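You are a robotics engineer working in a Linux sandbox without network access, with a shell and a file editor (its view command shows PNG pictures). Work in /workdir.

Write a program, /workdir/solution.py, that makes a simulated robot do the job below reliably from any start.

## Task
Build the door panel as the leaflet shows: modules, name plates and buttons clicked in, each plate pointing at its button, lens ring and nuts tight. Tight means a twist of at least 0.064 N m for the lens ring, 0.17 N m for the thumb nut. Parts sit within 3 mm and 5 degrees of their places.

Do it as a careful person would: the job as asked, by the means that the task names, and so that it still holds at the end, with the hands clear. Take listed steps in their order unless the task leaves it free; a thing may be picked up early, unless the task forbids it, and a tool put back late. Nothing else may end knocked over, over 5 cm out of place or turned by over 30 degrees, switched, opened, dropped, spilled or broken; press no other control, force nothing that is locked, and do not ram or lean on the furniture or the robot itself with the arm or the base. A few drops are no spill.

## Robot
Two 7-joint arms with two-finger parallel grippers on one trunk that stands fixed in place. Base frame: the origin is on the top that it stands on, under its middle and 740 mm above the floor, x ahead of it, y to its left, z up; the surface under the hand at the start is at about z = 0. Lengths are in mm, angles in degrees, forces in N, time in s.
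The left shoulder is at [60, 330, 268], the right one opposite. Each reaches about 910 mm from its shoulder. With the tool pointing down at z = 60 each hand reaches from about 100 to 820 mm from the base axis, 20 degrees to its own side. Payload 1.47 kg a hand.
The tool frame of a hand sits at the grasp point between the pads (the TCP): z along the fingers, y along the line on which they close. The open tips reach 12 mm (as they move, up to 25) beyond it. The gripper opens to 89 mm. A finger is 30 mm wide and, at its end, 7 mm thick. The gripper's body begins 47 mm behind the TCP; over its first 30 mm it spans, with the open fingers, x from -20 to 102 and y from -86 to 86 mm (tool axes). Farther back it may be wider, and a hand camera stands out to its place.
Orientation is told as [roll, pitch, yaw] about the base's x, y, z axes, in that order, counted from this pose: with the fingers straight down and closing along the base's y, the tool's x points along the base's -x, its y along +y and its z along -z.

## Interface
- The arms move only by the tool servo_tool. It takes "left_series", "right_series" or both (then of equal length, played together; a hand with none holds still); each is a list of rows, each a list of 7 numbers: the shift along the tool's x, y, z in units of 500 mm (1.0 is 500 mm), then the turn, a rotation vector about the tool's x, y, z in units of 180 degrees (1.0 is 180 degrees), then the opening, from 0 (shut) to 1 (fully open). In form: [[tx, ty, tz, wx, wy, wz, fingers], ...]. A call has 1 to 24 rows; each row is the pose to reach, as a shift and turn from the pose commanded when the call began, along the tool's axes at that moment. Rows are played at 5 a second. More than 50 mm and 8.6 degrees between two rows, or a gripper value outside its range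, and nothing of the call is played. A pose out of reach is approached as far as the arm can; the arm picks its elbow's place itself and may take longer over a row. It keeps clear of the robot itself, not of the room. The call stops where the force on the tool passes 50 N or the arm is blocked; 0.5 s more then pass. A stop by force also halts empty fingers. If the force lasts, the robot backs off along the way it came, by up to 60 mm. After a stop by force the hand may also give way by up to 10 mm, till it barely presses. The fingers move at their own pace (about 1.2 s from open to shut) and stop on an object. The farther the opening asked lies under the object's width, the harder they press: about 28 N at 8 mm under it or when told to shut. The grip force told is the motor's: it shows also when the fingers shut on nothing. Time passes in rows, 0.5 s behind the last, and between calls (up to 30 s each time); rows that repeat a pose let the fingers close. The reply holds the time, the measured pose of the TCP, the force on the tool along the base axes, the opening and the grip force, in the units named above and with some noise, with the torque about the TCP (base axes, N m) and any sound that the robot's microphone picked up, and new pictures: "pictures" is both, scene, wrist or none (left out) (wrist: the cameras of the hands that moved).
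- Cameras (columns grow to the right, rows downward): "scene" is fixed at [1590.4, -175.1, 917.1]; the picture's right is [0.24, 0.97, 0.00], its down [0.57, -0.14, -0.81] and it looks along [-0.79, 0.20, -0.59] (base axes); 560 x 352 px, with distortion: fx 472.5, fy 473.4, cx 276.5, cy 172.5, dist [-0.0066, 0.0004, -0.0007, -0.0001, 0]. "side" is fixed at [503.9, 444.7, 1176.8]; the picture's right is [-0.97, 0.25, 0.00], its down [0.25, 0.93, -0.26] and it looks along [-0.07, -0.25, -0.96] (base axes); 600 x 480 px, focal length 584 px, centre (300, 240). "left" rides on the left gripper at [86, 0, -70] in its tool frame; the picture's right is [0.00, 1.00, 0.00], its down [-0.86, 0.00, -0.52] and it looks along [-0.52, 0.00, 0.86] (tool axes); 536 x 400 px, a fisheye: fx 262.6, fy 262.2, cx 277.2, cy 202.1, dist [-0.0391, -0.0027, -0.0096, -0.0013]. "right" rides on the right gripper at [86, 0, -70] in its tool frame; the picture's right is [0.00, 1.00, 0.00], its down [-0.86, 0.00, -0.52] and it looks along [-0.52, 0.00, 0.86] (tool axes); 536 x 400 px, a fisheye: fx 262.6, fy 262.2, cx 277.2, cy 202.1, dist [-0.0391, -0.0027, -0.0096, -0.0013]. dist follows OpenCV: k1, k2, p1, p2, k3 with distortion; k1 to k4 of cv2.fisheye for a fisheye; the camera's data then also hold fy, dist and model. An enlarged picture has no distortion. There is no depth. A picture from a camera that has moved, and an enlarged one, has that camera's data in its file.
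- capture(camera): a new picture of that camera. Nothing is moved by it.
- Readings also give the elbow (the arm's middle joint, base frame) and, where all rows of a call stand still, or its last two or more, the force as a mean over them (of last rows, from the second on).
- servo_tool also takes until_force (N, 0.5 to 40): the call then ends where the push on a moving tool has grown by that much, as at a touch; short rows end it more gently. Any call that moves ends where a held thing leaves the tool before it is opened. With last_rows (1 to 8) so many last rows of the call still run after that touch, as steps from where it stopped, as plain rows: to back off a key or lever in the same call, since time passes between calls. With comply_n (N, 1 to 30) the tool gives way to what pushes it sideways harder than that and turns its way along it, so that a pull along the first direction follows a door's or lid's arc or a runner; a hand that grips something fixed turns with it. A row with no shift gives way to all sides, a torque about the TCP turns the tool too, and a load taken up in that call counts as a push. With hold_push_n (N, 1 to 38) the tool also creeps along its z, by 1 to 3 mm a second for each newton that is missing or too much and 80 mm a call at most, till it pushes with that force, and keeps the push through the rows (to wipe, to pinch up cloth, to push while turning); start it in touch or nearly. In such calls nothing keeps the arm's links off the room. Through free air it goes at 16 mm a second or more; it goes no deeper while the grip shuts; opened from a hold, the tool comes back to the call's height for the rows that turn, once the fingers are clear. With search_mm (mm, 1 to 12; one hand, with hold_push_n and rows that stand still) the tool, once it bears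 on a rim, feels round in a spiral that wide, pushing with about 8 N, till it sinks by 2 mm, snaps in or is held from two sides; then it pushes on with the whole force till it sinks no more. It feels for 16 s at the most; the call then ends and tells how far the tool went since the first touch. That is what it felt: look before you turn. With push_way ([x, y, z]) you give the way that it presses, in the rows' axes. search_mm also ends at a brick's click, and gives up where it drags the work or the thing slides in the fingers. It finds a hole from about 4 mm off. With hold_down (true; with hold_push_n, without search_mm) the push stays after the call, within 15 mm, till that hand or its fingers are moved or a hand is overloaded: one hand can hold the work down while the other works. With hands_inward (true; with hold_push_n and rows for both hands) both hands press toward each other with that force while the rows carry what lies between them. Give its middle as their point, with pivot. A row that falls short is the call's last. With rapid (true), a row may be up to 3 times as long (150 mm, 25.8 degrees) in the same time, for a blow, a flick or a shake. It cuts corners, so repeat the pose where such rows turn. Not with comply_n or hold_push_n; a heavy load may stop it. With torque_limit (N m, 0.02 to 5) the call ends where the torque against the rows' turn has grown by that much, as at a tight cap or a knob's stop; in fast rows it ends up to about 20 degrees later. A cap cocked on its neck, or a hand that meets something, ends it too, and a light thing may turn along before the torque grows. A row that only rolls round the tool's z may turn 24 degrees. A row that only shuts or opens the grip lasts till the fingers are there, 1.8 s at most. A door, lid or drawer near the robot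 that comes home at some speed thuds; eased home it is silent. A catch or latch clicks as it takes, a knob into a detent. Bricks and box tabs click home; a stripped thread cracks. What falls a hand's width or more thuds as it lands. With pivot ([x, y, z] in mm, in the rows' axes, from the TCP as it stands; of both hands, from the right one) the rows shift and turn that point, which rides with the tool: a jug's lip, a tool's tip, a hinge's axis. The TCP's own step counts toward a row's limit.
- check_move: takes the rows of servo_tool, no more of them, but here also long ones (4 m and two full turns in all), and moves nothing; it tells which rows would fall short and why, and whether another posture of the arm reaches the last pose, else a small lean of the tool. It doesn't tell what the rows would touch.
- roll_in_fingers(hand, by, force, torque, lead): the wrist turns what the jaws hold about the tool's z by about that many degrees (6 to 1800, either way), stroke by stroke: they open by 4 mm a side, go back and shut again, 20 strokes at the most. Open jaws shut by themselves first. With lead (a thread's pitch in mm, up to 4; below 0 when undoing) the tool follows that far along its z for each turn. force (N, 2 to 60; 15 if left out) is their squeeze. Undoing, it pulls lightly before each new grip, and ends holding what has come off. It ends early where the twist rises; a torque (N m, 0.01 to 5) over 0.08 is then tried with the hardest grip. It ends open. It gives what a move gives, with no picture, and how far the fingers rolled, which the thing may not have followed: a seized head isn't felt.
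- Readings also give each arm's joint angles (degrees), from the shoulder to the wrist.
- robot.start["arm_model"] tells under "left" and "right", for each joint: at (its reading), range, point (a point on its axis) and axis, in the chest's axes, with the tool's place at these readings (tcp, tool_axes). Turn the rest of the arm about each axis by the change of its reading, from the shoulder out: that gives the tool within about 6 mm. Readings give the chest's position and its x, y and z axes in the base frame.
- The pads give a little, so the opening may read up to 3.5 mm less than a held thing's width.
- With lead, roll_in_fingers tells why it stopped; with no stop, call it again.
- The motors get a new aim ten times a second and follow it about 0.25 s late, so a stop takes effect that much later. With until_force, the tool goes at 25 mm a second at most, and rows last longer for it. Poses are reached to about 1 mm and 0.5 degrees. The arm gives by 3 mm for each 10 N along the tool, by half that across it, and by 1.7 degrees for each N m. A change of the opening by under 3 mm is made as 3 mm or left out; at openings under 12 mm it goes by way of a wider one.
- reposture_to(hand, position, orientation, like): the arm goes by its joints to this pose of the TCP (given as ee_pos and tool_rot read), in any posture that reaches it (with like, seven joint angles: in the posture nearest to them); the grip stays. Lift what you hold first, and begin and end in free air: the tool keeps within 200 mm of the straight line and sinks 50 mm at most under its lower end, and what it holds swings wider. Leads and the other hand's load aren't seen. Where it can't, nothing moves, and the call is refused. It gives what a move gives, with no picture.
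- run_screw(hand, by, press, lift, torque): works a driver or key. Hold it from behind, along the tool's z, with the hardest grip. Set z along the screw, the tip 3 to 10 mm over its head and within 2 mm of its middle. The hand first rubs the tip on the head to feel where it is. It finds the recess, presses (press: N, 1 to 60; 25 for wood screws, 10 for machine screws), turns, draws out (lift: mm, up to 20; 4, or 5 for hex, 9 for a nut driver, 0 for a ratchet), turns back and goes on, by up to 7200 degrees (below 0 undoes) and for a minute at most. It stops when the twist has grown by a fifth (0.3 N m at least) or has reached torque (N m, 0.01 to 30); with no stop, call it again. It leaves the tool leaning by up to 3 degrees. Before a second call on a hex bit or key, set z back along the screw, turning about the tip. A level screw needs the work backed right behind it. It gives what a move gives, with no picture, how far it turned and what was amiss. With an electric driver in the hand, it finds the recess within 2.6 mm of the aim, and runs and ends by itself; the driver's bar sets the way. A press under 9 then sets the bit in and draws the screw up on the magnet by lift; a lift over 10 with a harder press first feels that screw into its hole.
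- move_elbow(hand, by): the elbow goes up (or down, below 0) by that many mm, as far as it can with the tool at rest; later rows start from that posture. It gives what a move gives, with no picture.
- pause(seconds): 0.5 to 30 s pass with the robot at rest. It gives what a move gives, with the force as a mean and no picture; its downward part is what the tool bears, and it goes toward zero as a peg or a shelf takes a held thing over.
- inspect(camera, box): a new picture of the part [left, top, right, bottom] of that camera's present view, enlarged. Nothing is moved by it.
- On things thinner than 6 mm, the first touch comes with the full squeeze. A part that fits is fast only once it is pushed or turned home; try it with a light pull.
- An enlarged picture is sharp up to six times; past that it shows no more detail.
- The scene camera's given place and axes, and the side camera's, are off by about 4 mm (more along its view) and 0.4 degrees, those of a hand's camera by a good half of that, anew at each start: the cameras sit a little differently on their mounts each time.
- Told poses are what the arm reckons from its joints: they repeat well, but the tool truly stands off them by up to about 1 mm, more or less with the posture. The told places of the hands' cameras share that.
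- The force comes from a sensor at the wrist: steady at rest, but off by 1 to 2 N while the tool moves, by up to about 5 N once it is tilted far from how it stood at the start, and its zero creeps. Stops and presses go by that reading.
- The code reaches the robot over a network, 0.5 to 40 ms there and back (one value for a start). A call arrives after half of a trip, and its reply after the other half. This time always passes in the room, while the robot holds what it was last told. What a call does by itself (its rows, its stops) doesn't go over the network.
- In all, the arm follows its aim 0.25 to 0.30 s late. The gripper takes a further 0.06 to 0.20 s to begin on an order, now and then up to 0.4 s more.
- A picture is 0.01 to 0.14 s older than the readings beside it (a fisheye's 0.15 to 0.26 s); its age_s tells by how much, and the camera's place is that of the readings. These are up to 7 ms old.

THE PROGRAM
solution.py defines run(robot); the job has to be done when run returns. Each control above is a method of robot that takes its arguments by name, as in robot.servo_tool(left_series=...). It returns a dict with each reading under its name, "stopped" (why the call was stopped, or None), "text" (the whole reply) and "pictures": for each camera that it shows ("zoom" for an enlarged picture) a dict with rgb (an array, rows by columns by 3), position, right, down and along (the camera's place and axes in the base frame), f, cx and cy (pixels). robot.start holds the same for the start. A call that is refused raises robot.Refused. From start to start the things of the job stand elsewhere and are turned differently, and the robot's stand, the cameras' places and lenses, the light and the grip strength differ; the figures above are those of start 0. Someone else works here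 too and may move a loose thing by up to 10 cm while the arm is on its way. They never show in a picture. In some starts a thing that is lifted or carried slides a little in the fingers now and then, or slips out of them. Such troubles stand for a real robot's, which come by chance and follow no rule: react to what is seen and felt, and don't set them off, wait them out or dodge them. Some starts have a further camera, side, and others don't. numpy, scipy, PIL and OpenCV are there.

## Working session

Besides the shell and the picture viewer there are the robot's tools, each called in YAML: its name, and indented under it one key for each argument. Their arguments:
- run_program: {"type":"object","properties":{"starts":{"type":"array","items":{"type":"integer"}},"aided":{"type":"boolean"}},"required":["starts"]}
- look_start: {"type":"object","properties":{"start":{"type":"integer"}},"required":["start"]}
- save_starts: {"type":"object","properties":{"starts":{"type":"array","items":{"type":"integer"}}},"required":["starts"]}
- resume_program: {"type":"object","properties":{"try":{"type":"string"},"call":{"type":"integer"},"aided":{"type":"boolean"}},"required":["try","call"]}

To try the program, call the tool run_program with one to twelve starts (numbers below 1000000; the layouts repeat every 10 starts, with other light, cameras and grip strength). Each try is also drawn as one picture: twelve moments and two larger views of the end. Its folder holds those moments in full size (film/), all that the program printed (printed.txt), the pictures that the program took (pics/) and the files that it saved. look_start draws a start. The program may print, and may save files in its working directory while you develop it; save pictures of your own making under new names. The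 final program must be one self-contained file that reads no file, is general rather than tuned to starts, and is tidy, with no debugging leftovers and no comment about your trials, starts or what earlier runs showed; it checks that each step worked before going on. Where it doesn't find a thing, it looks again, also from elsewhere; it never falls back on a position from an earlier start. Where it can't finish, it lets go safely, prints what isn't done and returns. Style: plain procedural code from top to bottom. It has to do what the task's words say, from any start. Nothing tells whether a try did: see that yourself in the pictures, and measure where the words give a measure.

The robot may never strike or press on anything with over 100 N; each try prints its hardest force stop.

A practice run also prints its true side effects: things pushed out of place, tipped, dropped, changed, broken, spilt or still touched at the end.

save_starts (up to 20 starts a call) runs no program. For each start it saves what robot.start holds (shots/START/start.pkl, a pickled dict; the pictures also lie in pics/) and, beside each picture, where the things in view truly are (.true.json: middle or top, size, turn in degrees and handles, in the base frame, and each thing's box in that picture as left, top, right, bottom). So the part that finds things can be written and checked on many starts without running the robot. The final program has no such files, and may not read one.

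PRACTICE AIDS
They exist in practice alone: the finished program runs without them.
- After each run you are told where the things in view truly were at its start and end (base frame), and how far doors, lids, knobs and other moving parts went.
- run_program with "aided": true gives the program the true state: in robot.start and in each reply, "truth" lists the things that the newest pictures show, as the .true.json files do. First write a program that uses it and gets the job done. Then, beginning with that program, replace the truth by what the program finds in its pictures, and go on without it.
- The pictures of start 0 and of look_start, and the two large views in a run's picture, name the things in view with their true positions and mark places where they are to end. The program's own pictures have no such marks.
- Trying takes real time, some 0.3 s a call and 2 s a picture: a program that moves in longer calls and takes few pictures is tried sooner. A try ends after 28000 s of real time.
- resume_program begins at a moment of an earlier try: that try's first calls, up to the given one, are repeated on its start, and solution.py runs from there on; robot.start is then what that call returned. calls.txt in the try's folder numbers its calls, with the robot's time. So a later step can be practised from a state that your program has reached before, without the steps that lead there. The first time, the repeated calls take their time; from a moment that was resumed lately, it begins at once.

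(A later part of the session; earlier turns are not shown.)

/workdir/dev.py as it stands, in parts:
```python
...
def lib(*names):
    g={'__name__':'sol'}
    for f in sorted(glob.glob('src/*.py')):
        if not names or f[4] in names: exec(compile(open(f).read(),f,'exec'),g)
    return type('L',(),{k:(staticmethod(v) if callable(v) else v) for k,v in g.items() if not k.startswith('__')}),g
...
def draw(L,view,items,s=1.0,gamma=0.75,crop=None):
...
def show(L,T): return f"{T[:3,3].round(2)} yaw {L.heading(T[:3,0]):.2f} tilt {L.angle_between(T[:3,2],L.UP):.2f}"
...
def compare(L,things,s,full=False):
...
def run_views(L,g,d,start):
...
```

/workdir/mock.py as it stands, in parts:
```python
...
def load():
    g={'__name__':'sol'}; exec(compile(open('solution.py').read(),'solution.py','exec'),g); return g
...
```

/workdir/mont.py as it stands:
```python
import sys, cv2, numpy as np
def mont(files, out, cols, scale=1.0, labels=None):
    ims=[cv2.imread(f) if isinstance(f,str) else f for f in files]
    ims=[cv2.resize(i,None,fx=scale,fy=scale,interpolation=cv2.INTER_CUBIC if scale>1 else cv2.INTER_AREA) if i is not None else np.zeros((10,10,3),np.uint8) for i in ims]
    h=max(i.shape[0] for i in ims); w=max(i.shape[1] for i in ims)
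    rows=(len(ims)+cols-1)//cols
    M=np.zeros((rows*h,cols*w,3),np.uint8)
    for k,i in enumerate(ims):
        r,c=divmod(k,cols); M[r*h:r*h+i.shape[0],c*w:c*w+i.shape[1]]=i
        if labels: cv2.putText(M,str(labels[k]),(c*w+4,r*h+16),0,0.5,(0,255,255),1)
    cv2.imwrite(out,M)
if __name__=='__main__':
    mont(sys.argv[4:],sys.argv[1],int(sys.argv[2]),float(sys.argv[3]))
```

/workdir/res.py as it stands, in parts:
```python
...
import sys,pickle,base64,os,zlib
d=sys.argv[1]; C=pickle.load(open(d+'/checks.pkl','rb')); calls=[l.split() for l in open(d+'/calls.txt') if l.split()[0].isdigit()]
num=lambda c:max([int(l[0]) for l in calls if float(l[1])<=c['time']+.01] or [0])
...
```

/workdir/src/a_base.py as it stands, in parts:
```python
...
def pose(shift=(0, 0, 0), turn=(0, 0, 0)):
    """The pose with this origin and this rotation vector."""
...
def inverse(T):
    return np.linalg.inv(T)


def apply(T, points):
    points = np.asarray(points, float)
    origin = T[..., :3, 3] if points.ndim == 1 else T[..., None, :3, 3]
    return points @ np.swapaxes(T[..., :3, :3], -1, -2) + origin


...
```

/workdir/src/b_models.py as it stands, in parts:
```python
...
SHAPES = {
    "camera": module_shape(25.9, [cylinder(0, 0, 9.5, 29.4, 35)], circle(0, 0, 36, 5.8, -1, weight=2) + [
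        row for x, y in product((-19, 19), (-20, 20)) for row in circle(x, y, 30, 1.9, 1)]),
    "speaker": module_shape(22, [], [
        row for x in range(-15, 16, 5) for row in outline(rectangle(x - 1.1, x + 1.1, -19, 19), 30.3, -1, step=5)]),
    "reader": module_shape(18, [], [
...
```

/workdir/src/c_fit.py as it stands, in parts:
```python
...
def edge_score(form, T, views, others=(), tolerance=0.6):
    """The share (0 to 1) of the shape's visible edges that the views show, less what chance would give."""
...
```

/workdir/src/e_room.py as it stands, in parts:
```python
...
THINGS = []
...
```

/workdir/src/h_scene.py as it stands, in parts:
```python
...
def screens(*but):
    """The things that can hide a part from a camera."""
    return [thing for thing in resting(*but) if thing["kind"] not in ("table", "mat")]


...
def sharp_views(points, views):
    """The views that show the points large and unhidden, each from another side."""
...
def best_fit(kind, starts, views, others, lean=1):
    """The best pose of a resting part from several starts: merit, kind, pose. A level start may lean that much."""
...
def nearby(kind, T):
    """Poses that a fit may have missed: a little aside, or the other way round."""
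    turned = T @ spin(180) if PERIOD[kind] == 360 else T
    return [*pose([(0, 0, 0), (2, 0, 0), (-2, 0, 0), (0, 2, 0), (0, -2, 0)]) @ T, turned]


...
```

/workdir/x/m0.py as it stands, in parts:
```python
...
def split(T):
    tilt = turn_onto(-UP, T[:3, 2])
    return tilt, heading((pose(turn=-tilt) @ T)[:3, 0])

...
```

```bash
cd /workdir; cut -c1-200 runs/024_start42/printed.txt | head -32; grep -n "heard\|snap" -r runs/024_start42/printed.txt | head -3; cat src/k_build.py | sed -n 60,135p
```

```text
camera t=272 real=407 right c1.6 w54 tip[-12.3   0.   18.7] A[ 11 537  49   0   0 -50] B[ 29 510  65   0   0 -74]
   309 confirm 0.65 d[0.5 0.5 0. ] r[ 0.  -0.  -0.1] 
   313 grip 0.00 d[-0.5  0.5 -0.4] r[ 0.2 -0.1 -0. ] 
   318 in hand 0.56 d[-0.5  0.1 -0.6] r[-0.  -0.1  0.1] 
   318 panel 0.37 d[0.5 0.2 0.4] r[0. 0. 0.] 
   323 touch 0.00 d[ 0.2 -0.2  5.5] r[-0.  -0.3  0.1] row 15 : TOUCH F[-0.8, -0.1, 0.8]
   326 panel 0.45 d[0.5 0.1 0.5] r[0. 0. 0.] 
   326 seated 0.44 d[0.5 0.3 2.3] r[ 0.1  0.7 -0.1] 
   333 press 1.00 d[-0.1 -1.  -1.2] r[-0.1  0.   0.3] heard: snap | row 22 : TOUCH F[-0.2, -0.6, 2.1]
   333 press 1.00 d[-0.1 -1.  -1.2] r[-0.1  0.   0.3] heard: snap | row 22 : TOUCH F[-0.2, -0.6, 2.1]
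   333 press 1.00 d[-0.1 -1.  -1.2] r[-0.1  0.   0.3] heard: snap | row 22 : TOUCH F[-0.2, -0.6, 2.1]
speaker t=334 real=465 right c11.7 w44 tip[ 0.   2.8 11.9] A[  1 558  43 -29  20  53] B[ 16 558  64  34 -29  49]
   339 confirm 0.47 d[-0.2 -0.5 -0.2] r[ 0.  -0.  -0.7] 
   344 grip 0.00 d[-0.1 -0.1 -0.3] r[0.4 0.1 0. ] 
   349 in hand 0.57 d[-2.4  0.1  2.3] r[ 0.1 -2.1  0.1] 
speaker t=357 real=491 left c5.1 w44 tip[ 0.   2.8 17.5] A[-40 727  55 -43 -12 -75] B[ -43  725   51   42  -17 -112]
   373 confirm 0.58 d[ 1.  -0.   1.5] r[ 0.   0.3 -0. ] 
   378 grip 0.00 d[0.6 0.3 0.2] r[-0.1 -0.  -0.2] 
   383 in hand 0.37 d[ 0.   0.  -0.1] r[-0.   0.2  0. ] 
speaker t=392 real=521 right c0.4 w54 tip[ 0.   0.  18.7] A[ 17 571  49   0   0 -82] B[ 37 497  65   0   0 -81]
   404 confirm 0.30 d[ 0.6 -0.9 -0. ] r[ 0.  -0.   0.1] 
speaker: the speaker is not where it was
speaker t=418 real=545 left c11.0 w44 tip[ 0.   2.8 11.9] A[-43 726  42  42 -16  69] B[ -43  725   64   42  -17 -112]
   432 confirm 0.74 d[-0.3 -0.   0. ] r[ 0.  -0.   0.3] 
   437 grip 0.00 d[0.1 0.5 0.6] r[ 0.1 -0.1 -0.1] 
   445 in hand 0.47 d[-0.1  0.1  0. ] r[ 0.  -0.1  0. ] 
speaker t=454 real=577 right c6.6 w44 tip[ 0.   1.7 14.7] A[ 17 571  60   0   0   8] B[ 17 571  60   0   0  28]
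   466 confirm 0.64 d[-0.9  0.  -0.6] r[-0.1  0.1 -0. ] 
   471 grip 0.00 d[ 0.1  0.6 -0.1] r[-0.2 -0.3  0. ] 
   474 in hand 0.58 d[ 0.1  0.2 -0.2] r[ 0.1 -0.6  0.1] 
speaker t=482 real=604 right c8.3 w44 tip[ 0.   1.7 14.7] A[  17  571   60    0    0 -152] B[ 17 571  60   0   0 -92]
   489 confirm 0.55 d[ 0.1 -0.   1.7] r[ 0.  0. -0.] 
9:   333 press 1.00 d[-0.1 -1.  -1.2] r[-0.1  0.   0.3] heard: snap | row 22 : TOUCH F[-0.2, -0.6, 2.1]
10:   333 press 1.00 d[-0.1 -1.  -1.2] r[-0.1  0.   0.3] heard: snap | row 22 : TOUCH F[-0.2, -0.6, 2.1]
11:   333 press 1.00 d[-0.1 -1.  -1.2] r[-0.1  0.   0.3] heard: snap | row 22 : TOUCH F[-0.2, -0.6, 2.1]
    if not set_elbow(hand, [panel()["pose"] @ T @ thing["hold"] for T in (above, seat)]):
        raise Trouble(f"the {hand} arm has no room to set the {thing['name']} in")
    for _ in range(3):
        glide(hand, panel()["pose"] @ above @ thing["hold"])
        measure(hand, thing)
        aim = sight_panel(hand, seat)[1] @ seat
        glide(hand, lifted(aim, ENTRY[kind] + 4) @ thing["hold"])
        settle(hand, lifted(aim, ENTRY[kind] + 4) @ thing["hold"], 0.8 if kind in BAYS else 0.4)
        touch(hand, lifted(aim, min(PROUD[kind], 4) - 3.5) @ thing["hold"], 12 if kind in BAYS else 5, 1.5)
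        note("touch", thing, 0, inverse(aim) @ thing["pose"])
        if (thing["pose"] - aim)[2, 3] > limit_of(kind):
            play(hand, [tool(hand)] * 2, hold_push_n=8, search_mm=3)
            note("search", thing, 0, inverse(aim) @ thing["pose"])
        if (thing["pose"] - aim)[2, 3] < limit_of(kind):
            return thing
        glide(hand, lifted(tool(hand), 20), 10)
    raise Trouble(f"the {thing['name']} does not go in")


def check_seat(hand, thing, seat, highest):
    """Makes sure by a picture that a part which the hand has left sits in its seat."""
    view, T = sight_panel(hand, seat)
    others = [other for other in resting(thing) if other["done"]] + [dict(panel(), pose=T)]
    found = fit(thing["form"], T @ seat, [view], (1, 1, 2, 2, 2, 2), (2, 1.5, 1, 0.7, 0.5), others)
    off, score = inverse(T @ seat) @ found, edge_score(thing["form"], found, [view], others)
    note("seated", thing, score, off)
    thing["pose"] = panel()["pose"] @ seat @ off
    if score < 0.15 or length(off[:2, 3]) > 2.5 or off[2, 3] > highest or length(turn_of(off)) > 4.5:
        thing["lost"] = True
        raise Trouble(f"the {thing['name']} is not in its seat")


def press(hand, thing, seat):
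    """Presses a part home with the finger tips, until it clicks."""
    opening, top = (24, 29.4) if thing["kind"] == "camera" else (0, thing["form"]["corners"][:, 2].max())
    tools = panel()["pose"] @ seat @ spin(np.arange(0, 360, 30)) @ pose((0, 0, top + tip_reach(opening))) @ DOWN
    costs = best_posture(hand, tools)[1] + np.abs(polar(hand, tools)[:, 5] - polar(hand, tool(hand))[5]) / 90
    home = tools[np.argmin(costs)]
    go(hand, lifted(home, 50), opening)
    check_seat(hand, thing, seat, limit_of(thing["kind"]) + 1)
    set_elbow(hand, [home])
    glide(hand, lifted(home, limit_of(thing["kind"]) + 4))
    touch(hand, lifted(home, -10), 18, 1.2)
    for force in (30, 38, 48):
        note("press", thing, STATE["clicks"], inverse(home) @ tool(hand))
        if not STATE["clicks"] and force > 38:
            play(hand, line(tool(hand), lifted(tool(hand), -0.3 * force), 0.7))
        elif not STATE["clicks"]:
            play(hand, [tool(hand)] * 5, hold_push_n=force, comply_n=2)
    glide(hand, lifted(tool(hand), 50), 15)
    if not STATE["clicks"]:
        raise Trouble(f"the {thing['name']} did not click in")


def screw(hand, thing):
    """Turns the held ring or nut until it is tight."""
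    lead, torque = THREADS[thing["kind"]]
    thing["hand"], start = None, tool(hand)
    for _ in range(4):
        reply = order("roll_in_fingers", hand=hand, by=1800, torque=torque, lead=lead)
        note("roll", thing, 0, inverse(start) @ tool(hand))
        if "rose to the torque" in reply["text"]:
            break
    OPENING[hand] = gap(hand)
    glide(hand, backed(tool(hand), 30), 15)
    if "rose to the torque" not in reply["text"]:
        raise Trouble(f"the {thing['name']} does not get tight")


def install(name, seats):
    """Fetches a part, sets it in and makes it fast."""
    hand, seat = fetch(name, seats)
    STATE["clicks"] = 0
    thing = set_in(hand, seat)
    if thing["kind"] in THREADS:
        screw(hand, thing)
```

```bash
cd /workdir; cat > t36.py <<'E'
from dev import *
import sys
np.set_printoptions(suppress=True,linewidth=200)
L,g=lib(); d=sys.argv[1]; s=int(d.split('start')[1]); V,th=run_views(L,g,d,s)
C=pickle.load(open(d+'/checks.pkl','rb'))[0]
L.THINGS[:]=[dict(t,form=L.SHAPES[t['kind']]) for t in C['things']]
print(compare(L,L.THINGS,s))
name=sys.argv[2]; t=[t for t in L.THINGS if t['name']==name][0]; print(t['pose'].round(2))
W=[v for v in V if v['tag'].startswith('study') and v['time']<C['time']+1]
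L.THINGS[:]=[x for x in L.THINGS if x is not t]
sharp=L.sharp_views(L.apply(t['pose'],t['form']['corners'])*[1,1,0]+[0,0,16],W)[:3]; print([v['index'] if 'index' in v else v['time'] for v in sharp])
M=L.pose(t['form']['middle']); ims=[]
for turn in ((0,0,0),(180,0,0),(0,180,0)):
    T=t['pose']@M@L.pose(turn=turn)@L.inverse(M); m,_,T=L.best_fit(t['kind'],L.nearby(t['kind'],T),sharp,L.screens()); print(turn,round(m,2),L.edge_score(t['form'],T,sharp).round(2),show(L,T))
    if turn[1]==0: ims+=[draw(L,v,[(t['form'],T)],1.5,crop=400) for v in sharp[:2]]
ims+=[cv2.resize(v['rgb'][:,:,::-1],(400,400)) for v in V if v['tag'].startswith('confirm')][1:5]
cv2.imwrite('v/a.png',np.vstack([np.hstack(ims[:4]),np.hstack(ims[4:8])]))
E
python3 t36.py runs/024_start42 speaker
```

```text
rea:0.76 cam:0.57 blo:0.55 rai:0.51 blo:0.58 rai:0.46[!!d[-0.3 -1.4  0.1] tilt0/0 dy180] spe:0.45[!!d[ 1.  -0.2  0.2] tilt170/10 dy0] rin:0.64 whi:0.60 but:0.54 nut:0.52 but:0.52 gre:0.51 yel:0.51 but:0.50 nut:0.40[!!d[-0.3  0.4 -0.6] tilt1/10 dy0]
[[  -0.82    0.56    0.12  607.26]
 [   0.57    0.81    0.12 -331.99]
 [  -0.03    0.17   -0.99   34.68]
 [   0.      0.      0.      1.  ]]
[97.0, 94.7]
(0, 0, 0) 0.45 0.5 [ 607.21 -331.98   34.53] yaw 144.97 tilt 170.27
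(180, 0, 0) 0.67 0.67 [ 610.72 -328.44    5.75] yaw 145.10 tilt 10.08
(0, 180, 0) 0.67 0.67 [ 610.72 -328.44    5.75] yaw -34.90 tilt 10.08
```

View /workdir/v/a.png

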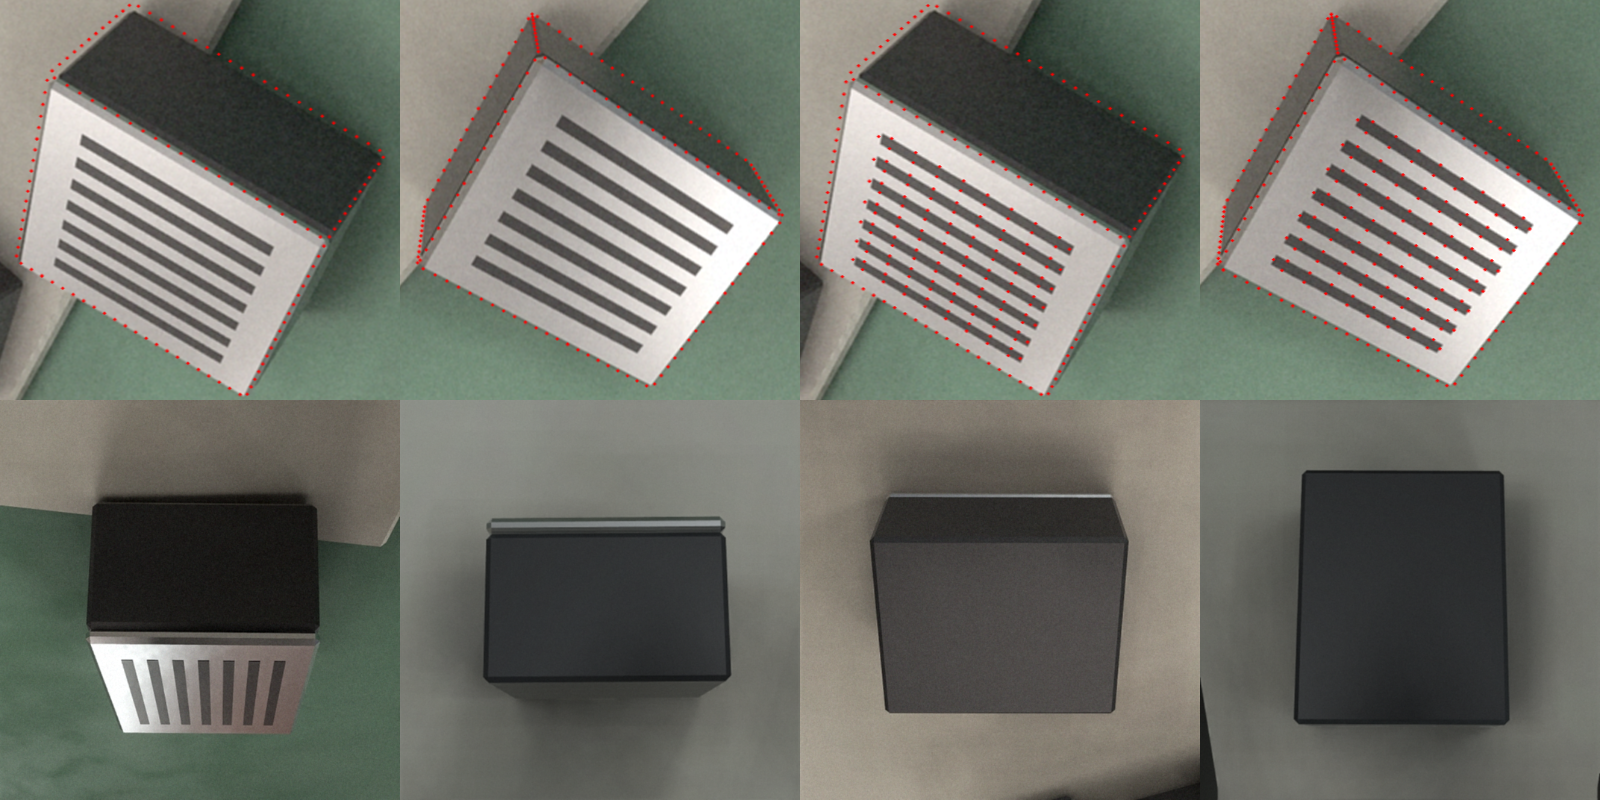

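```bash
cd /workdir; ls; wc -l src/*.py; cat build.sh; cat src/a_base.py src/b_models.py
```

```text
ba0.py
build.sh
cal7.npy
cand30.pkl
cand31.pkl
cand32.pkl
cand33.pkl
cand34.pkl
cand35.pkl
cand36.pkl
cand37.pkl
cand38.pkl
cand39.pkl
dev.py
ds.py
e1.py
e2.py
e3.py
e4.py
e5.py
e6.py
kin.py
layouts.json
mk.sh
mk2.sh
mock.py
mont.py
mounts.pkl
mounts2.pkl
o1.txt
o2.py
o2.txt
old
ortho.py
pics
res.py
runs
scene0.pkl
shots
solution.py
src
start0
t1.py
t10.py
t11.py
t12.py
t13.py
t14.py
t15.py
t16.py
t17.py
t18.py
t19.py
t2.py
t20.py
t21.py
t22.py
t23.py
t24.py
t25.py
t26.py
t3.py
t30.py
t31.py
t32.py
t33.py
t34.py
t35.py
t36.py
t4.py
t5.py
t6.py
t7.py
t8.py
t9.py
tri.py
truth.py
tune.py
v
x
xlib.py
   96 src/a_base.py
  179 src/b_models.py
  160 src/c_fit.py
   81 src/d_arm.py
   81 src/e_room.py
  232 src/f_move.py
  100 src/g_find.py
   57 src/g_look.py
  254 src/h_scene.py
  147 src/i_plan.py
  109 src/j_hand.py
  197 src/k_build.py
 1693 total
#!/bin/bash
# ./build.sh            -> final solution.py (development hooks stripped)
# ./build.sh x/foo.py   -> src + experiment files
if [ $# -eq 0 ]; then cat src/*.py | grep -v -E '^\s*(note|say|checkpoint)\(' > solution.py; else cat src/*.py "$@" > solution.py; fi
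"""Builds the door panel: modules, lens ring, name plates, buttons, rails, end blocks, thumb nuts.

The hand cameras find every part by fitting its edges in several pictures. Each part is then
taken by the hand that reaches it, measured again between the fingers, set in, pressed or screwed
home, and checked. Lengths are in mm, angles in degrees, poses are 4 x 4 matrices.
"""
from contextlib import suppress
from functools import lru_cache
from itertools import combinations, product

import cv2
import numpy as np
from scipy import ndimage
from scipy.spatial.transform import Rotation


class Trouble(Exception):
    """A step did not go as planned."""


# ---------------------------------------------------------------- geometry
# Most of these take a stack of poses or points as well as a single one.

def vec(*values):
    return np.array(values, float)


def length(v):
    return np.linalg.norm(v, axis=-1)


def unit(v):
    return v / np.maximum(length(v), 1e-9)[..., None]


def wrap(angle):
    return (angle + 180) % 360 - 180


def heading(v):
    return np.degrees(np.arctan2(v[..., 1], v[..., 0]))


def angle_between(a, b):
    return np.degrees(np.arccos(np.clip(np.sum(unit(a) * unit(b), -1), -1, 1)))


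def pose(shift=(0, 0, 0), turn=(0, 0, 0)):
    """The pose with this origin and this rotation vector."""
    shift, turn = np.broadcast_arrays(np.asarray(shift, float), np.asarray(turn, float))
    T = np.zeros((*shift.shape[:-1], 4, 4))
    T[..., :3, :3] = Rotation.from_rotvec(np.radians(turn).reshape(-1, 3)).as_matrix().reshape(*shift.shape, 3)
    T[..., :3, 3], T[..., 3, 3] = shift, 1
    return T


def pose_of_axes(x, y, z, origin):
    T = np.eye(4)
    T[:3] = np.array([x, y, z, origin], float).T
    T[:3, :3] = Rotation.from_matrix(T[:3, :3]).as_matrix()
    return T


def spin(angle):
    return pose(turn=np.multiply.outer(angle, UP))


def lifted(T, height):
    return pose(np.multiply.outer(height, UP)) @ T


def inverse(T):
    return np.linalg.inv(T)


def apply(T, points):
    points = np.asarray(points, float)
    origin = T[..., :3, 3] if points.ndim == 1 else T[..., None, :3, 3]
    return points @ np.swapaxes(T[..., :3, :3], -1, -2) + origin


def turn_of(T):
    return np.degrees(Rotation.from_matrix(T[..., :3, :3].reshape(-1, 3, 3)).as_rotvec()).reshape(*T.shape[:-2], 3)


def turn_onto(a, b):
    """The shortest rotation vector that brings direction a onto b."""
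    return unit(np.cross(a, b + vec(0, 1e-7, 0))) * angle_between(a, b)[..., None]


def turned_about(T, point, turn):
    return pose(point, turn) @ pose(-np.asarray(point)) @ T


UP = vec(0, 0, 1)
DOWN = pose(turn=(0, 180, 0))


# ---------------------------------------------------------------- shapes
# A body is a list of edge samples and a list of convex solids. An edge sample is a row: point,
# tangent, the normals of the two faces that meet there, polarity (1: brighter on the left,
# -1: darker, 0: unknown), whether it shows only as a contour, and weight.

def edge(a, b, normal, other, polarity=0, contour=0, weight=1.0, step=2.5):
    a, b = np.asarray(a, float), np.asarray(b, float)
    count = max(1, round(length(b - a) / step))
    return [[*(a + (b - a) * (k + 0.5) / count), *unit(b - a), *normal, *other, polarity, contour, weight]
            for k in range(count)]


def circle(x, y, z, radius, polarity=0, wall=False, facing=1, weight=1.0):
    """A level circle: the rim of a cylinder's wall, or else a mark or a hole."""
    outs = spin(np.linspace(0, 360, max(12, round(2.8 * radius)), endpoint=False))[:, :3, 0]
    return [[*(vec(x, y, z) + radius * out), *np.cross(UP, out), *(facing * UP), *(out if wall else facing * UP),
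             polarity, 0, weight] for out in outs]


def rectangle(x0, x1, y0, y1):
    return [(x0, y0), (x1, y0), (x1, y1), (x0, y1)]


def outline(corners, z, polarity=0, weight=1.0, step=2.5):
    return [row for a, b in zip(corners, corners[1:] + corners[:1])
            for row in edge((*a, z), (*b, z), UP, UP, polarity, 0, weight, step)]


def solid(corners, z0, z1):
    """A convex prism as its planes (normal, offset) and its corner points."""
    a = np.array([(*c, 0) for c in corners], float)
    normals = unit(np.cross(np.roll(a, -1, 0) - a, UP))
    planes = np.r_[np.c_[normals, np.sum(normals * a, 1)], [[0, 0, 1, z1], [0, 0, -1, -z0]]]
    return dict(planes=planes, corners=np.r_[a + z0 * UP, a + z1 * UP])


def prism(corners, z0, z1, bevel=0.0, step=2.5):
    body = solid(corners, z0, z1)
    rows, count, inset = [], len(corners), bevel / 2
    for k in range(count):
        a, b = vec(*corners[k], 0), vec(*corners[(k + 1) % count], 0)
        normal, before = body["planes"][k, :3], body["planes"][(k - 1) % count, :3]
        for z, face in ((z1 - inset, UP), (z0 + inset, -UP)):
            shift = z * UP - inset * normal
            rows += edge(a + shift, b + shift, face, normal, step=step)
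        a = a - inset * (normal + before)
        rows += edge(a + z0 * UP, a + z1 * UP, normal, before, step=step)
    return rows, [body]


def box(x0, x1, y0, y1, z0, z1, bevel=0.0, step=2.5):
    return prism(rectangle(x0, x1, y0, y1), z0, z1, bevel, step)


def post(x, y, radius, z0, z1):
    return solid([(x, y) + radius * out for out in spin(np.arange(0, 360, 30))[:, :2, 0]], z0, z1)


def cylinder(x, y, radius, z0, z1, step=2.5):
    rows = circle(x, y, z1, radius, wall=True) + circle(x, y, z0, radius, wall=True, facing=-1)
    outs = spin(np.arange(0, 361, 10))[:, :3, 0]
    for a, b in zip(outs, outs[1:]):
        foot = vec(x, y, 0) + radius * unit(a + b)
        rows += edge(foot + z0 * UP, foot + z1 * UP, a, b, contour=1, step=step)
    return rows, [post(x, y, radius, z0, z1)]


def moved(body, T):
    rows, R = np.array(body[0]), T[:3, :3]
    rows[:, :12] = np.c_[apply(T, rows[:, :3]), (rows[:, 3:12].reshape(-1, 3) @ R.T).reshape(-1, 9)]
    return list(rows), [dict(corners=apply(T, s["corners"]), planes=np.c_[
        s["planes"][:, :3] @ R.T, s["planes"][:, 3] + s["planes"][:, :3] @ R.T @ T[:3, 3]]) for s in body[1]]


def shape(bodies, marks=(), extra=()):
    """Bodies joined, with marks that only show and extra solids that only take room."""
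    solids = [s for _, group in bodies for s in group] + list(extra)
    rims = np.array([row for rows, _ in bodies for row in rows])
    corners = np.concatenate([s["corners"] for s in solids])
    low, high, cores = corners.min(0), corners.max(0), [s["corners"].mean(0) for s in solids]
    return dict(edges=np.array([*rims, *marks]), solids=solids, corners=corners, middle=(low + high) / 2,
                size=high - low, points=np.r_[corners, cores, rims[rims[:, 13] == 0, :3][::2]])


def distance(solids, points):
    """How far each point is from the solids, negative inside: exact for boxes, else rather less."""
    result = np.inf
    for s in solids:
        over = points @ s["planes"][:, :3].T - s["planes"][:, 3]
        far = over.max(-1)
        result = np.minimum(result, np.where(far > 0, length(np.maximum(over, 0)), far) if over.shape[-1] == 6 else far)
    return result


def tip_reach(gap):
    """How far the finger tips reach beyond the TCP."""
    return np.interp(gap, (0, 15, 30, 50, 70, 89), (24.7, 25.6, 25.3, 23.3, 18.9, 12.6))


@lru_cache(maxsize=None)
def hand_shape(narrow, wide):
    """The room that a hand takes while its fingers go between two openings."""
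    tip, bodies = tip_reach(narrow), []
    for side, (half, near, far, front, back) in product((-1, 1), FINGER):
        ys = sorted((side * (narrow / 2 + near), side * (wide / 2 + far)))
        bodies.append(box(-half, half, *ys, tip - back, tip - front, step=2.5 if front < 20 else 8))
    return shape(bodies + [box(*limits, step=10) for limits in HAND_BODY])


def module_shape(half, bodies, marks):
    return shape([box(-half, half, -27, 27, 0, 29.4)] + bodies, marks)


FINGER = ((15.8, 0, 7, 0, 40), (8.5, 7, 14.5, 7, 40), (15, 3, 19, 40, 75), (10, 19, 48, 52, 100))
HAND_BODY = ((-25, 30, -54, 54, -80, -47), (-39, 39, -54, 54, -165, -80), (-56, -39, -17, 17, -123, -82),
             (39, 110, -16, 16, -125, -66))

MAT_TOP, PANEL_TOP = 8.0, 30.0
BAYS = {"camera": -101.0, "speaker": -49.0, "reader": -5.0}
ROWS = {"white": 38.0, "yellow": 72.0, "green": 106.0}
PLATE_Y, BUTTON_Y, RAIL_Y, PIN_X, PIN_Y, STUD_X = -10.9, 17.1, 35.0, 90.0, 34.5, 144.0
PINS = list(product((-PIN_X, PIN_X), (-PIN_Y, PIN_Y)))
FRAMES = [rectangle(x - 9.5, x + 9.5, PLATE_Y - 15.7, PLATE_Y + 15.7) for x in ROWS.values()]

SHAPES = {
    "camera": module_shape(25.9, [cylinder(0, 0, 9.5, 29.4, 35)], circle(0, 0, 36, 5.8, -1, weight=2) + [
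        row for x, y in product((-19, 19), (-20, 20)) for row in circle(x, y, 30, 1.9, 1)]),
    "speaker": module_shape(22, [], [
        row for x in range(-15, 16, 5) for row in outline(rectangle(x - 1.1, x + 1.1, -19, 19), 30.3, -1, step=5)]),
    "reader": module_shape(18, [], [
        row for r in (3.9, 7.9, 11.9) for row in circle(0, 0, 30, r, -1) + circle(0, 0, 30, r + 1.2, 1)]),
    "ring": shape([cylinder(0, 0, 14.5, 0, 11)],
                  circle(0, 0, 11, 10.5, weight=1.5) + circle(0, 0, 0, 10.5, facing=-1, weight=1.5)),
    "plate": shape([box(-9, 9, -15, 15, 0, 5.9, 0.2), prism([(-9, -15), (9, -15), (9, 8), (0, 15), (-9, 8)], 5.9, 15)]),
    "button": shape([cylinder(0, 0, 7.95, 0.5, 15)],
                    circle(0, 0, 16.1, 4.95) + circle(0, 0, 16.1, 5.9) + circle(0, 0, 16.1, 6.9, weight=0.5)),
    "rail": shape([box(-127, 127, -7, 7, 0, 10.2, 0.6, 5), box(-117, 117, 4, 7, 10.2, 30.1, 0.7, 5)],
                  [row for x in (-PIN_X, PIN_X) for row in circle(x, -0.5, 10, 3.25, -1, weight=3)
                   + circle(x, -0.5, 0, 3.25, 1, facing=-1, weight=3)]),
    "block": shape([box(-16, 16, -42, 42, 0, 20, 0.4), box(-25.2, -16, 29, 42, 10.3, 20, 0.3),
                    box(-25.2, -16, -42, -29, 10.3, 20, 0.3)],
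                   circle(0, 0, 20, 3.7, -1, weight=2) + circle(0, 0, 0, 3.7, 1, facing=-1, weight=2)),
    "nut": shape([cylinder(0, 0, 11.5, 4.8, 14.9), cylinder(0, 0, 7.1, 0, 4.8)], circle(0, 0, 0, 3.2, 1, facing=-1),
                 [post(0, 0, 5, 14, 16)]),
    "panel": shape([box(-159.6, 159.6, -42.2, 42.2, 0, PANEL_TOP, 0.5, 4)],
                   outline(rectangle(-128.9, 128.9, -28.75, 28.75), PANEL_TOP, -1, step=4)
                   + [row for x in ROWS.values() for row in circle(x, BUTTON_Y, 36, 8.75, -1, weight=2)
                      + circle(x, BUTTON_Y, 36, 10.2, 1, weight=2)]
                   + [row for corners in FRAMES for row in outline(corners, 35.1, -1, 0.5)]
                   + [row for x, y in PINS for row in circle(x, y, 38, 1.2, 1)]
                   + [row for x in (-STUD_X, STUD_X) for row in cylinder(x, 0, 2.95, 32, 58)[0] if row[13]],
                   [solid(rectangle(26, 118, -29, 28), PANEL_TOP, 35.3)]
                   + [solid(rectangle(x - 19, x + 19, -51, 51), 0, 16) for x in (-151, 151)]
                   + [post(x, y, 2.5, PANEL_TOP, 38) for x, y in PINS]
                   + [post(x, 0, 3, PANEL_TOP, 60) for x in (-STUD_X, STUD_X)]),
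    "mat": shape([box(-400, 400, -185, 85, -MAT_TOP, 0, step=10)]),
    "leaflet": shape([box(-210, 210, 0, 302, -3, 0, step=8),
                      moved(box(-210, 210, 0, 190, -4, 0, step=8), pose((0, 0, -2), (-60, 0, 0)))],
                     outline(rectangle(8.8, 192.8, 21.8, 70.4), 0, -1, step=5)
                     + outline(rectangle(-201, 0, 8.8, 96.4), 0, weight=0.5, step=8)
                     + outline(rectangle(-101, 101, 96.4, 184.8), 0, weight=0.5, step=8)),
    "table": shape([box(-2000, 2000, -2000, 2000, -200, 0, step=4000)]),
    "trunk": shape([box(-130, 58, -27, 27, 60, 90, step=5), box(-260, -35, -35, 35, 90, 700, step=20),
                    cylinder(0, 0, 50, 0, 60, 100)]),
    "column": shape([cylinder(0, 0, 64, 0, 15, 100), cylinder(0, 0, 50, 15, 330, 400),
                     box(-115, -45, -30, 30, 0, 110, step=20)]),
}
SHAPES["station"] = shape([(SHAPES[kind]["edges"], SHAPES[kind]["solids"]) for kind in ("panel", "mat")])

# For each kind: the turn about its z after which it looks the same (0: round), and the directions
# in its frame that can point up when it lies on a top.
SIDES = [(1, 0, 0), (0, 1, 0)]
PERIOD = dict(camera=180, speaker=180, reader=180, ring=0, plate=360, button=0, rail=360, block=360, nut=0, panel=360)
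RESTS = dict.fromkeys(BAYS, [UP, -UP] + SIDES) | dict(
    ring=[UP, SIDES[1]], button=[UP, -UP, SIDES[1]], nut=[UP, -UP, SIDES[1]], panel=[UP],
    plate=[UP, -UP, (-1, 0, 0)] + SIDES, block=[UP, -UP, (-1, 0, 0)] + SIDES, rail=[UP, (0, -1, 0), (0, 0.87, -0.49)])
LARGE, SMALL = (*BAYS, "rail", "block"), ("ring", "plate", "button", "nut")
```

```bash
cd /workdir; cat src/c_fit.py src/d_arm.py
```

```text
# ---------------------------------------------------------------- fitting shapes to pictures
# A view is an enlarged hand picture with its lens data, the tool's pose and the
# hand's name. MOUNT holds each camera's pose on its tool.

MOUNT = {}


def make_view(picture, hand, tool, gap):
    rgb = picture["rgb"].astype(np.float32)
    red, green, blue = rgb[..., 0], rgb[..., 1], rgb[..., 2]
    colour = cv2.GaussianBlur(np.dstack([(red + green + blue) / 3, 0.6 * (red - green),
                                         0.3 * (red + green) - 0.6 * blue]), (0, 0), 1.1)
    gx, gy = (cv2.Sobel(colour, cv2.CV_32F, *d, ksize=3) / 8 for d in ((1, 0), (0, 1)))
    grain = np.percentile(np.sqrt(np.sum(gx ** 2 + gy ** 2, 2))[::4, ::4], 25)
    fingers = hand_shape(round(gap), round(gap))["solids"][:2 * len(FINGER)]
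    return dict(rgb=picture["rgb"], colour=colour, grain=grain, hand=hand, tool=tool, fingers=fingers, f=picture["f"],
                centre=vec(picture["cx"], picture["cy"]))


def eye(view):
    return view["tool"] @ MOUNT[view["hand"]]


def project(view, points):
    local = apply(inverse(eye(view)), points)
    return view["centre"] + view["f"] * local[..., :2] / np.maximum(local[..., 2:], 1)


def in_picture(view, pixels, margin=3):
    return np.all((pixels > margin) & (pixels < np.array(view["rgb"].shape[1::-1]) - 1 - margin), -1)


def sample(image, pixels):
    flat = pixels.reshape(len(pixels), -1, 2).astype(np.float32)
    values = cv2.remap(image, flat, None, cv2.INTER_LINEAR, borderMode=cv2.BORDER_REPLICATE)
    return values.reshape(*pixels.shape[:-1], *image.shape[2:])


def hidden(solids, points, origin, shrink):
    """Whether the solids, shrunk a little, lie between the points and the origin."""
    result = np.zeros(len(points), bool)
    for s in solids:
        normals, offsets = s["planes"][:, :3], s["planes"][:, 3:]
        room, beyond = offsets - shrink - normals @ points.T, offsets - shrink - normals @ origin[:, None]
        share = room / (room - beyond + 1e-9)
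        enter, leave = np.where(room < beyond, share, 0).max(0), np.where(room > beyond, share, 1).min(0)
        result |= np.maximum(enter, 0) < np.minimum(leave, 1)
    return result


def seen(view, points, others=()):
    """Whether points are in the picture and not behind the fingers or other things."""
    origin = eye(view)[:3, 3]
    visible = in_picture(view, project(view, points))
    for solids, T in [(view["fingers"], view["tool"]), *((o["form"]["solids"], o["pose"]) for o in others)]:
        back = inverse(T)
        visible[visible] &= ~hidden(solids, apply(back, points[visible]), apply(back, origin), 0.3)
    return visible


def facing_edges(edges, origin, least):
    """The edge samples that lie on a face turned toward the origin, or on the contour."""
    sight = unit(origin - edges[:, :3])
    first, second = np.sum(sight * edges[:, 6:9], 1), np.sum(sight * edges[:, 9:12], 1)
    return edges[np.where(edges[:, 13] > 0, first * second < 0, np.maximum(first, second) > least)]


def visible_edges(form, T, view, others=()):
    origin = apply(inverse(T), eye(view)[:3, 3])
    edges = facing_edges(form["edges"], origin, 0.1)
    edges = edges[seen(view, apply(T, edges[:, :3]), others)]
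    return edges[~hidden(form["solids"], edges[:, :3], origin, 0.5)]


def edge_profiles(edges, T, view, reach):
    """The strength (0 to 1) of the picture's edges across each edge sample, within reach mm."""
    points = apply(T, edges[:, :3])
    pixels = project(view, points)
    along = unit(project(view, points + 0.1 * edges[:, 3:6] @ T[:3, :3].T) - pixels)
    left = np.c_[along[:, 1], -along[:, 0]]
    scale = view["f"] / np.linalg.norm(points.mean(0) - eye(view)[:3, 3])
    span = max(reach * scale, 1.2)
    offsets = np.linspace(-1, 1, 2 * int(np.clip(1.5 * span, 4, 20)) + 1) * 1.5 * span
    grid = pixels[:, None] + offsets[:, None] * left[:, None]
    slide = max(0.6 * scale, 1)
    behind, here, ahead = (sample(view["colour"], grid + k * slide * along[:, None]) for k in (-1, 0, 1))
    across = np.gradient(behind + here + ahead, axis=1) / (3 * (offsets[1] - offsets[0]))
    skew = (ahead - behind) / (2 * slide)
    strength = np.maximum(np.linalg.norm(across, axis=2) - 1.5 * np.linalg.norm(skew, axis=2) - view["grain"], 0)
    strength[edges[:, 12:13] * across[..., 0] < 0] = 0
    return points, left, offsets, span, strength


def nearest_edges(edges, T, view, reach):
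    """For each edge sample, the offset in pixels to the likeliest edge and the trust in it."""
    points, left, offsets, span, strength = edge_profiles(edges, T, view, reach)
    before, here, after = strength[:, :-2], strength[:, 1:-1], strength[:, 2:]
    trust = here / (here + 1 + 1.5 * view["grain"]) * ((here >= before) & (here > after))
    merit = trust * np.exp(-0.5 * (offsets[1:-1] / span) ** 2)
    row, best = np.arange(len(edges)), np.argmax(merit, 1)
    a, b, c = before[row, best], here[row, best], after[row, best]
    offset = offsets[1:-1][best] + (offsets[1] - offsets[0]) * 0.5 * (c - a) / np.maximum(2 * b - a - c, 1e-6)
    return points, left, offset, span, trust[row, best]


def edge_score(form, T, views, others=(), tolerance=0.6):
    """The share (0 to 1) of the shape's visible edges that the views show, less what chance would give."""
    found = total = 0.0
    for view in views:
        edges = visible_edges(form, T, view, others)
        if len(edges):
            for shift, share in ((0, 0), 1), ((3.3, 3.3), -0.25), ((3.3, -3.3), -0.25):
                _, _, offset, span, trust = nearest_edges(edges, pose(tolerance * vec(*shift, 0)) @ T, view, tolerance)
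                found += share * np.sum(edges[:, 14] * trust * np.exp(-0.5 * np.minimum(offset / span, 5) ** 2))
            total += np.sum(edges[:, 14])
    return found / (total + 8)


def fit(form, start, views, slack, reaches, others=(), mount_of=None):
    """Moves a shape from its start pose until its edges lie on those in the views.

    slack is the likely error of the start: three shifts of the shape's middle and three turns,
    along the shape's own axes. reaches are the distances searched, round by round. With mount_of,
    that hand's camera mount is fitted too.
    """
    T = start.copy()
    centre = pose(form["middle"])
    stiffness = 1 / np.r_[slack[:3], np.radians(slack[3:]), 2, 2, 2, np.radians([0.4] * 3)] ** 2
    mount_start = MOUNT[mount_of].copy() if mount_of else None
    for count, reach in enumerate(reaches):
        blocks, errors, weights = [], [], []
        if count % 3 == 0:
            visible = [visible_edges(form, T, view, others) for view in views]
        for view, edges in zip(views, visible):
            if len(edges) < 4:
                continue
            points, left, offset, span, trust = nearest_edges(edges, T, view, reach)
            E = eye(view)
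            local = apply(inverse(E), points)
            pull = np.c_[left, -np.sum(left * local[:, :2], 1) / local[:, 2]]
            own = pull @ E[:3, :3].T @ T[:3, :3]
            block = np.c_[own, np.cross(edges[:, :3] - form["middle"], own), -pull, -np.cross(local, pull)]
            blocks.append(block * np.repeat((1, view["hand"] == mount_of), 6))
            errors.append(offset * local[:, 2] / view["f"])
            weights.append(trust * edges[:, 14])
        if not blocks:
            break
        J, error, weight = np.concatenate(blocks), np.concatenate(errors), np.concatenate(weights)
        drifts = [inverse(start @ centre) @ T @ centre, inverse(mount_start) @ MOUNT[mount_of] if mount_of else pose()]
        drift = np.concatenate([np.r_[d[:3, 3], np.radians(turn_of(d))] for d in drifts])
        step = np.zeros(12)
        for width in (reach, reach / 2, reach / 3, reach / 3):
            w = weight / (1 + ((error - J @ step) / width) ** 2) ** 2 / (0.6 + reach) ** 2
            step = np.linalg.solve(J.T @ (J * w[:, None]) + np.diag(stiffness), J.T @ (w * error) - stiffness * drift)
        T = T @ centre @ pose(step[:3], np.degrees(step[3:6])) @ inverse(centre)
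        if mount_of:
            MOUNT[mount_of] = MOUNT[mount_of] @ pose(step[6:9], np.degrees(step[9:]))
    return T


# ---------------------------------------------------------------- the arms

HANDS = ("left", "right")
OTHER = {"left": "right", "right": "left"}
MIRROR = {"left": -1, "right": 1}
ELBOWS = (0, -25, 25, -50, 50, -115, -135, -155)  # beyond 90, the shoulder's housing goes to the outer side
ARM = {}


def learn_arm(hand, start):
    model = start["arm_model"][hand]
    chest = pose_of_axes(*start["chest axes"], start["chest position"])
    points = apply(chest, model["point"])
    ARM[hand] = dict(at=np.array(model["at"]), range=np.array(model["range"]), points=points, shoulder=points[1],
                     axes=unit(np.array(model["axis"]) @ chest[:3, :3].T),
                     tcp=chest @ pose_of_axes(*model["tool_axes"], model["tcp"]))


def forward(hand, joints):
    """The joints' points and axes and the tool's pose, for each row of joint angles."""
    arm = ARM[hand]
    steps = pose(arm["points"], arm["axes"] * (joints - arm["at"])[..., None]) @ pose(-arm["points"])
    for k in range(1, 7):
        steps[:, k] = steps[:, k - 1] @ steps[:, k]
    points, axes = ((steps[..., :3, :3] @ arm[key][..., None])[..., 0] for key in ("points", "axes"))
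    return points + steps[..., :3, 3], axes, steps[:, 6] @ arm["tcp"]


def solve(hand, poses, joints, free, rounds):
    """Joint angles for the tool poses, from the given ones on, and how far they miss."""
    for _ in range(rounds):
        points, axes, T = forward(hand, joints)
        error = np.c_[poses[:, :3, 3] - T[:, :3, 3], 300 * np.radians(turn_of(poses @ inverse(T)))]
        J = np.concatenate([np.cross(axes, T[:, None, :3, 3] - points), 300 * axes], 2) * free[:, None]
        step = np.degrees(J @ np.linalg.solve(np.swapaxes(J, 1, 2) @ J + 50 * np.eye(6), error[..., None]))[..., 0]
        joints = joints + step / np.maximum(np.abs(step).max(1, keepdims=True) / 30, 1)
    return joints, length(error)


def polar(hand, T):
    """A tool pose as bearing, distance and height from the shoulder, and its lean and facing there."""
    out = T[..., :3, 3] - ARM[hand]["shoulder"] * (1, 1, 0)
    local = spin(-heading(out)) @ T
    lean = turn_onto(-UP, local[..., :3, 2])
    facing = heading((pose(turn=-lean) @ local)[..., :3, 0])
    return np.stack([heading(out), length(out[..., :2]), out[..., 2], lean[..., 0], lean[..., 1], facing], -1)


def from_polar(hand, p):
    p = np.asarray(p, float)
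    shift, lean = p[..., [1, 0, 2]] * (1, 0, 1), p[..., 3:6] * (1, 1, 0)
    foot = pose(ARM[hand]["shoulder"] * (1, 1, 0))
    return foot @ spin(p[..., 0]) @ pose(shift, lean) @ spin(p[..., 5] + 180) @ DOWN


def posture(hand, poses, elbow):
    """The joint angles for each tool pose with the elbow swung by this angle, and how far they miss."""
    p = polar(hand, poses)
    joints = np.tile(vec(0, 15 if abs(elbow) < 90 else -15, elbow, 110, 0, 55, 0), (len(poses), 1))
    joints[:, 0], joints[:, 6] = MIRROR[hand] * p[:, 0] - elbow, -MIRROR[hand] * p[:, 5]
    return solve(hand, poses, joints, vec(1, 1, 0, 1, 1, 1, 1), 12)


def arm_balls(hand, joints):
    """Balls that fill the arm, from its column to the wrist: centres and radii."""
    points, axes, T = forward(hand, joints)
    shoulder, top, elbow, wrist, flange = (points[:, k] for k in (1, 2, 3, 5, 6))
    side, hinge, nod = (MIRROR[hand] * axes[:, k] for k in (1, 3, 5))
    upper, fore, z = unit(top - shoulder), MIRROR[hand] * axes[:, 4], T[:, :3, 2]
    knee = wrist - fore * np.sum(fore * (wrist - elbow), 1, keepdims=True)
    links = ((shoulder - 220 * UP, shoulder - 90 * UP, 52), (shoulder - 25 * side, shoulder + 65 * side, 56),
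             (shoulder + 60 * side + 75 * upper, shoulder + 20 * side + 150 * upper, 68),
             (shoulder + 180 * upper, top - 30 * upper, 50), (elbow + 20 * hinge, elbow - 60 * hinge, 50),
             (0.4 * elbow + 0.6 * knee - 50 * hinge + 50 * fore, knee + 130 * fore, 46),
             (knee + 170 * fore, wrist - 60 * fore, 42), (wrist - 45 * nod, wrist + 45 * nod, 42),
             (flange - 110 * z, flange + 60 * z, 44))
    shares = np.linspace(0, 1, 4)
    return (np.stack([a + (b - a) * s for a, b, _ in links for s in shares], 1),
            np.repeat([radius for *_, radius in links], len(shares)))
```

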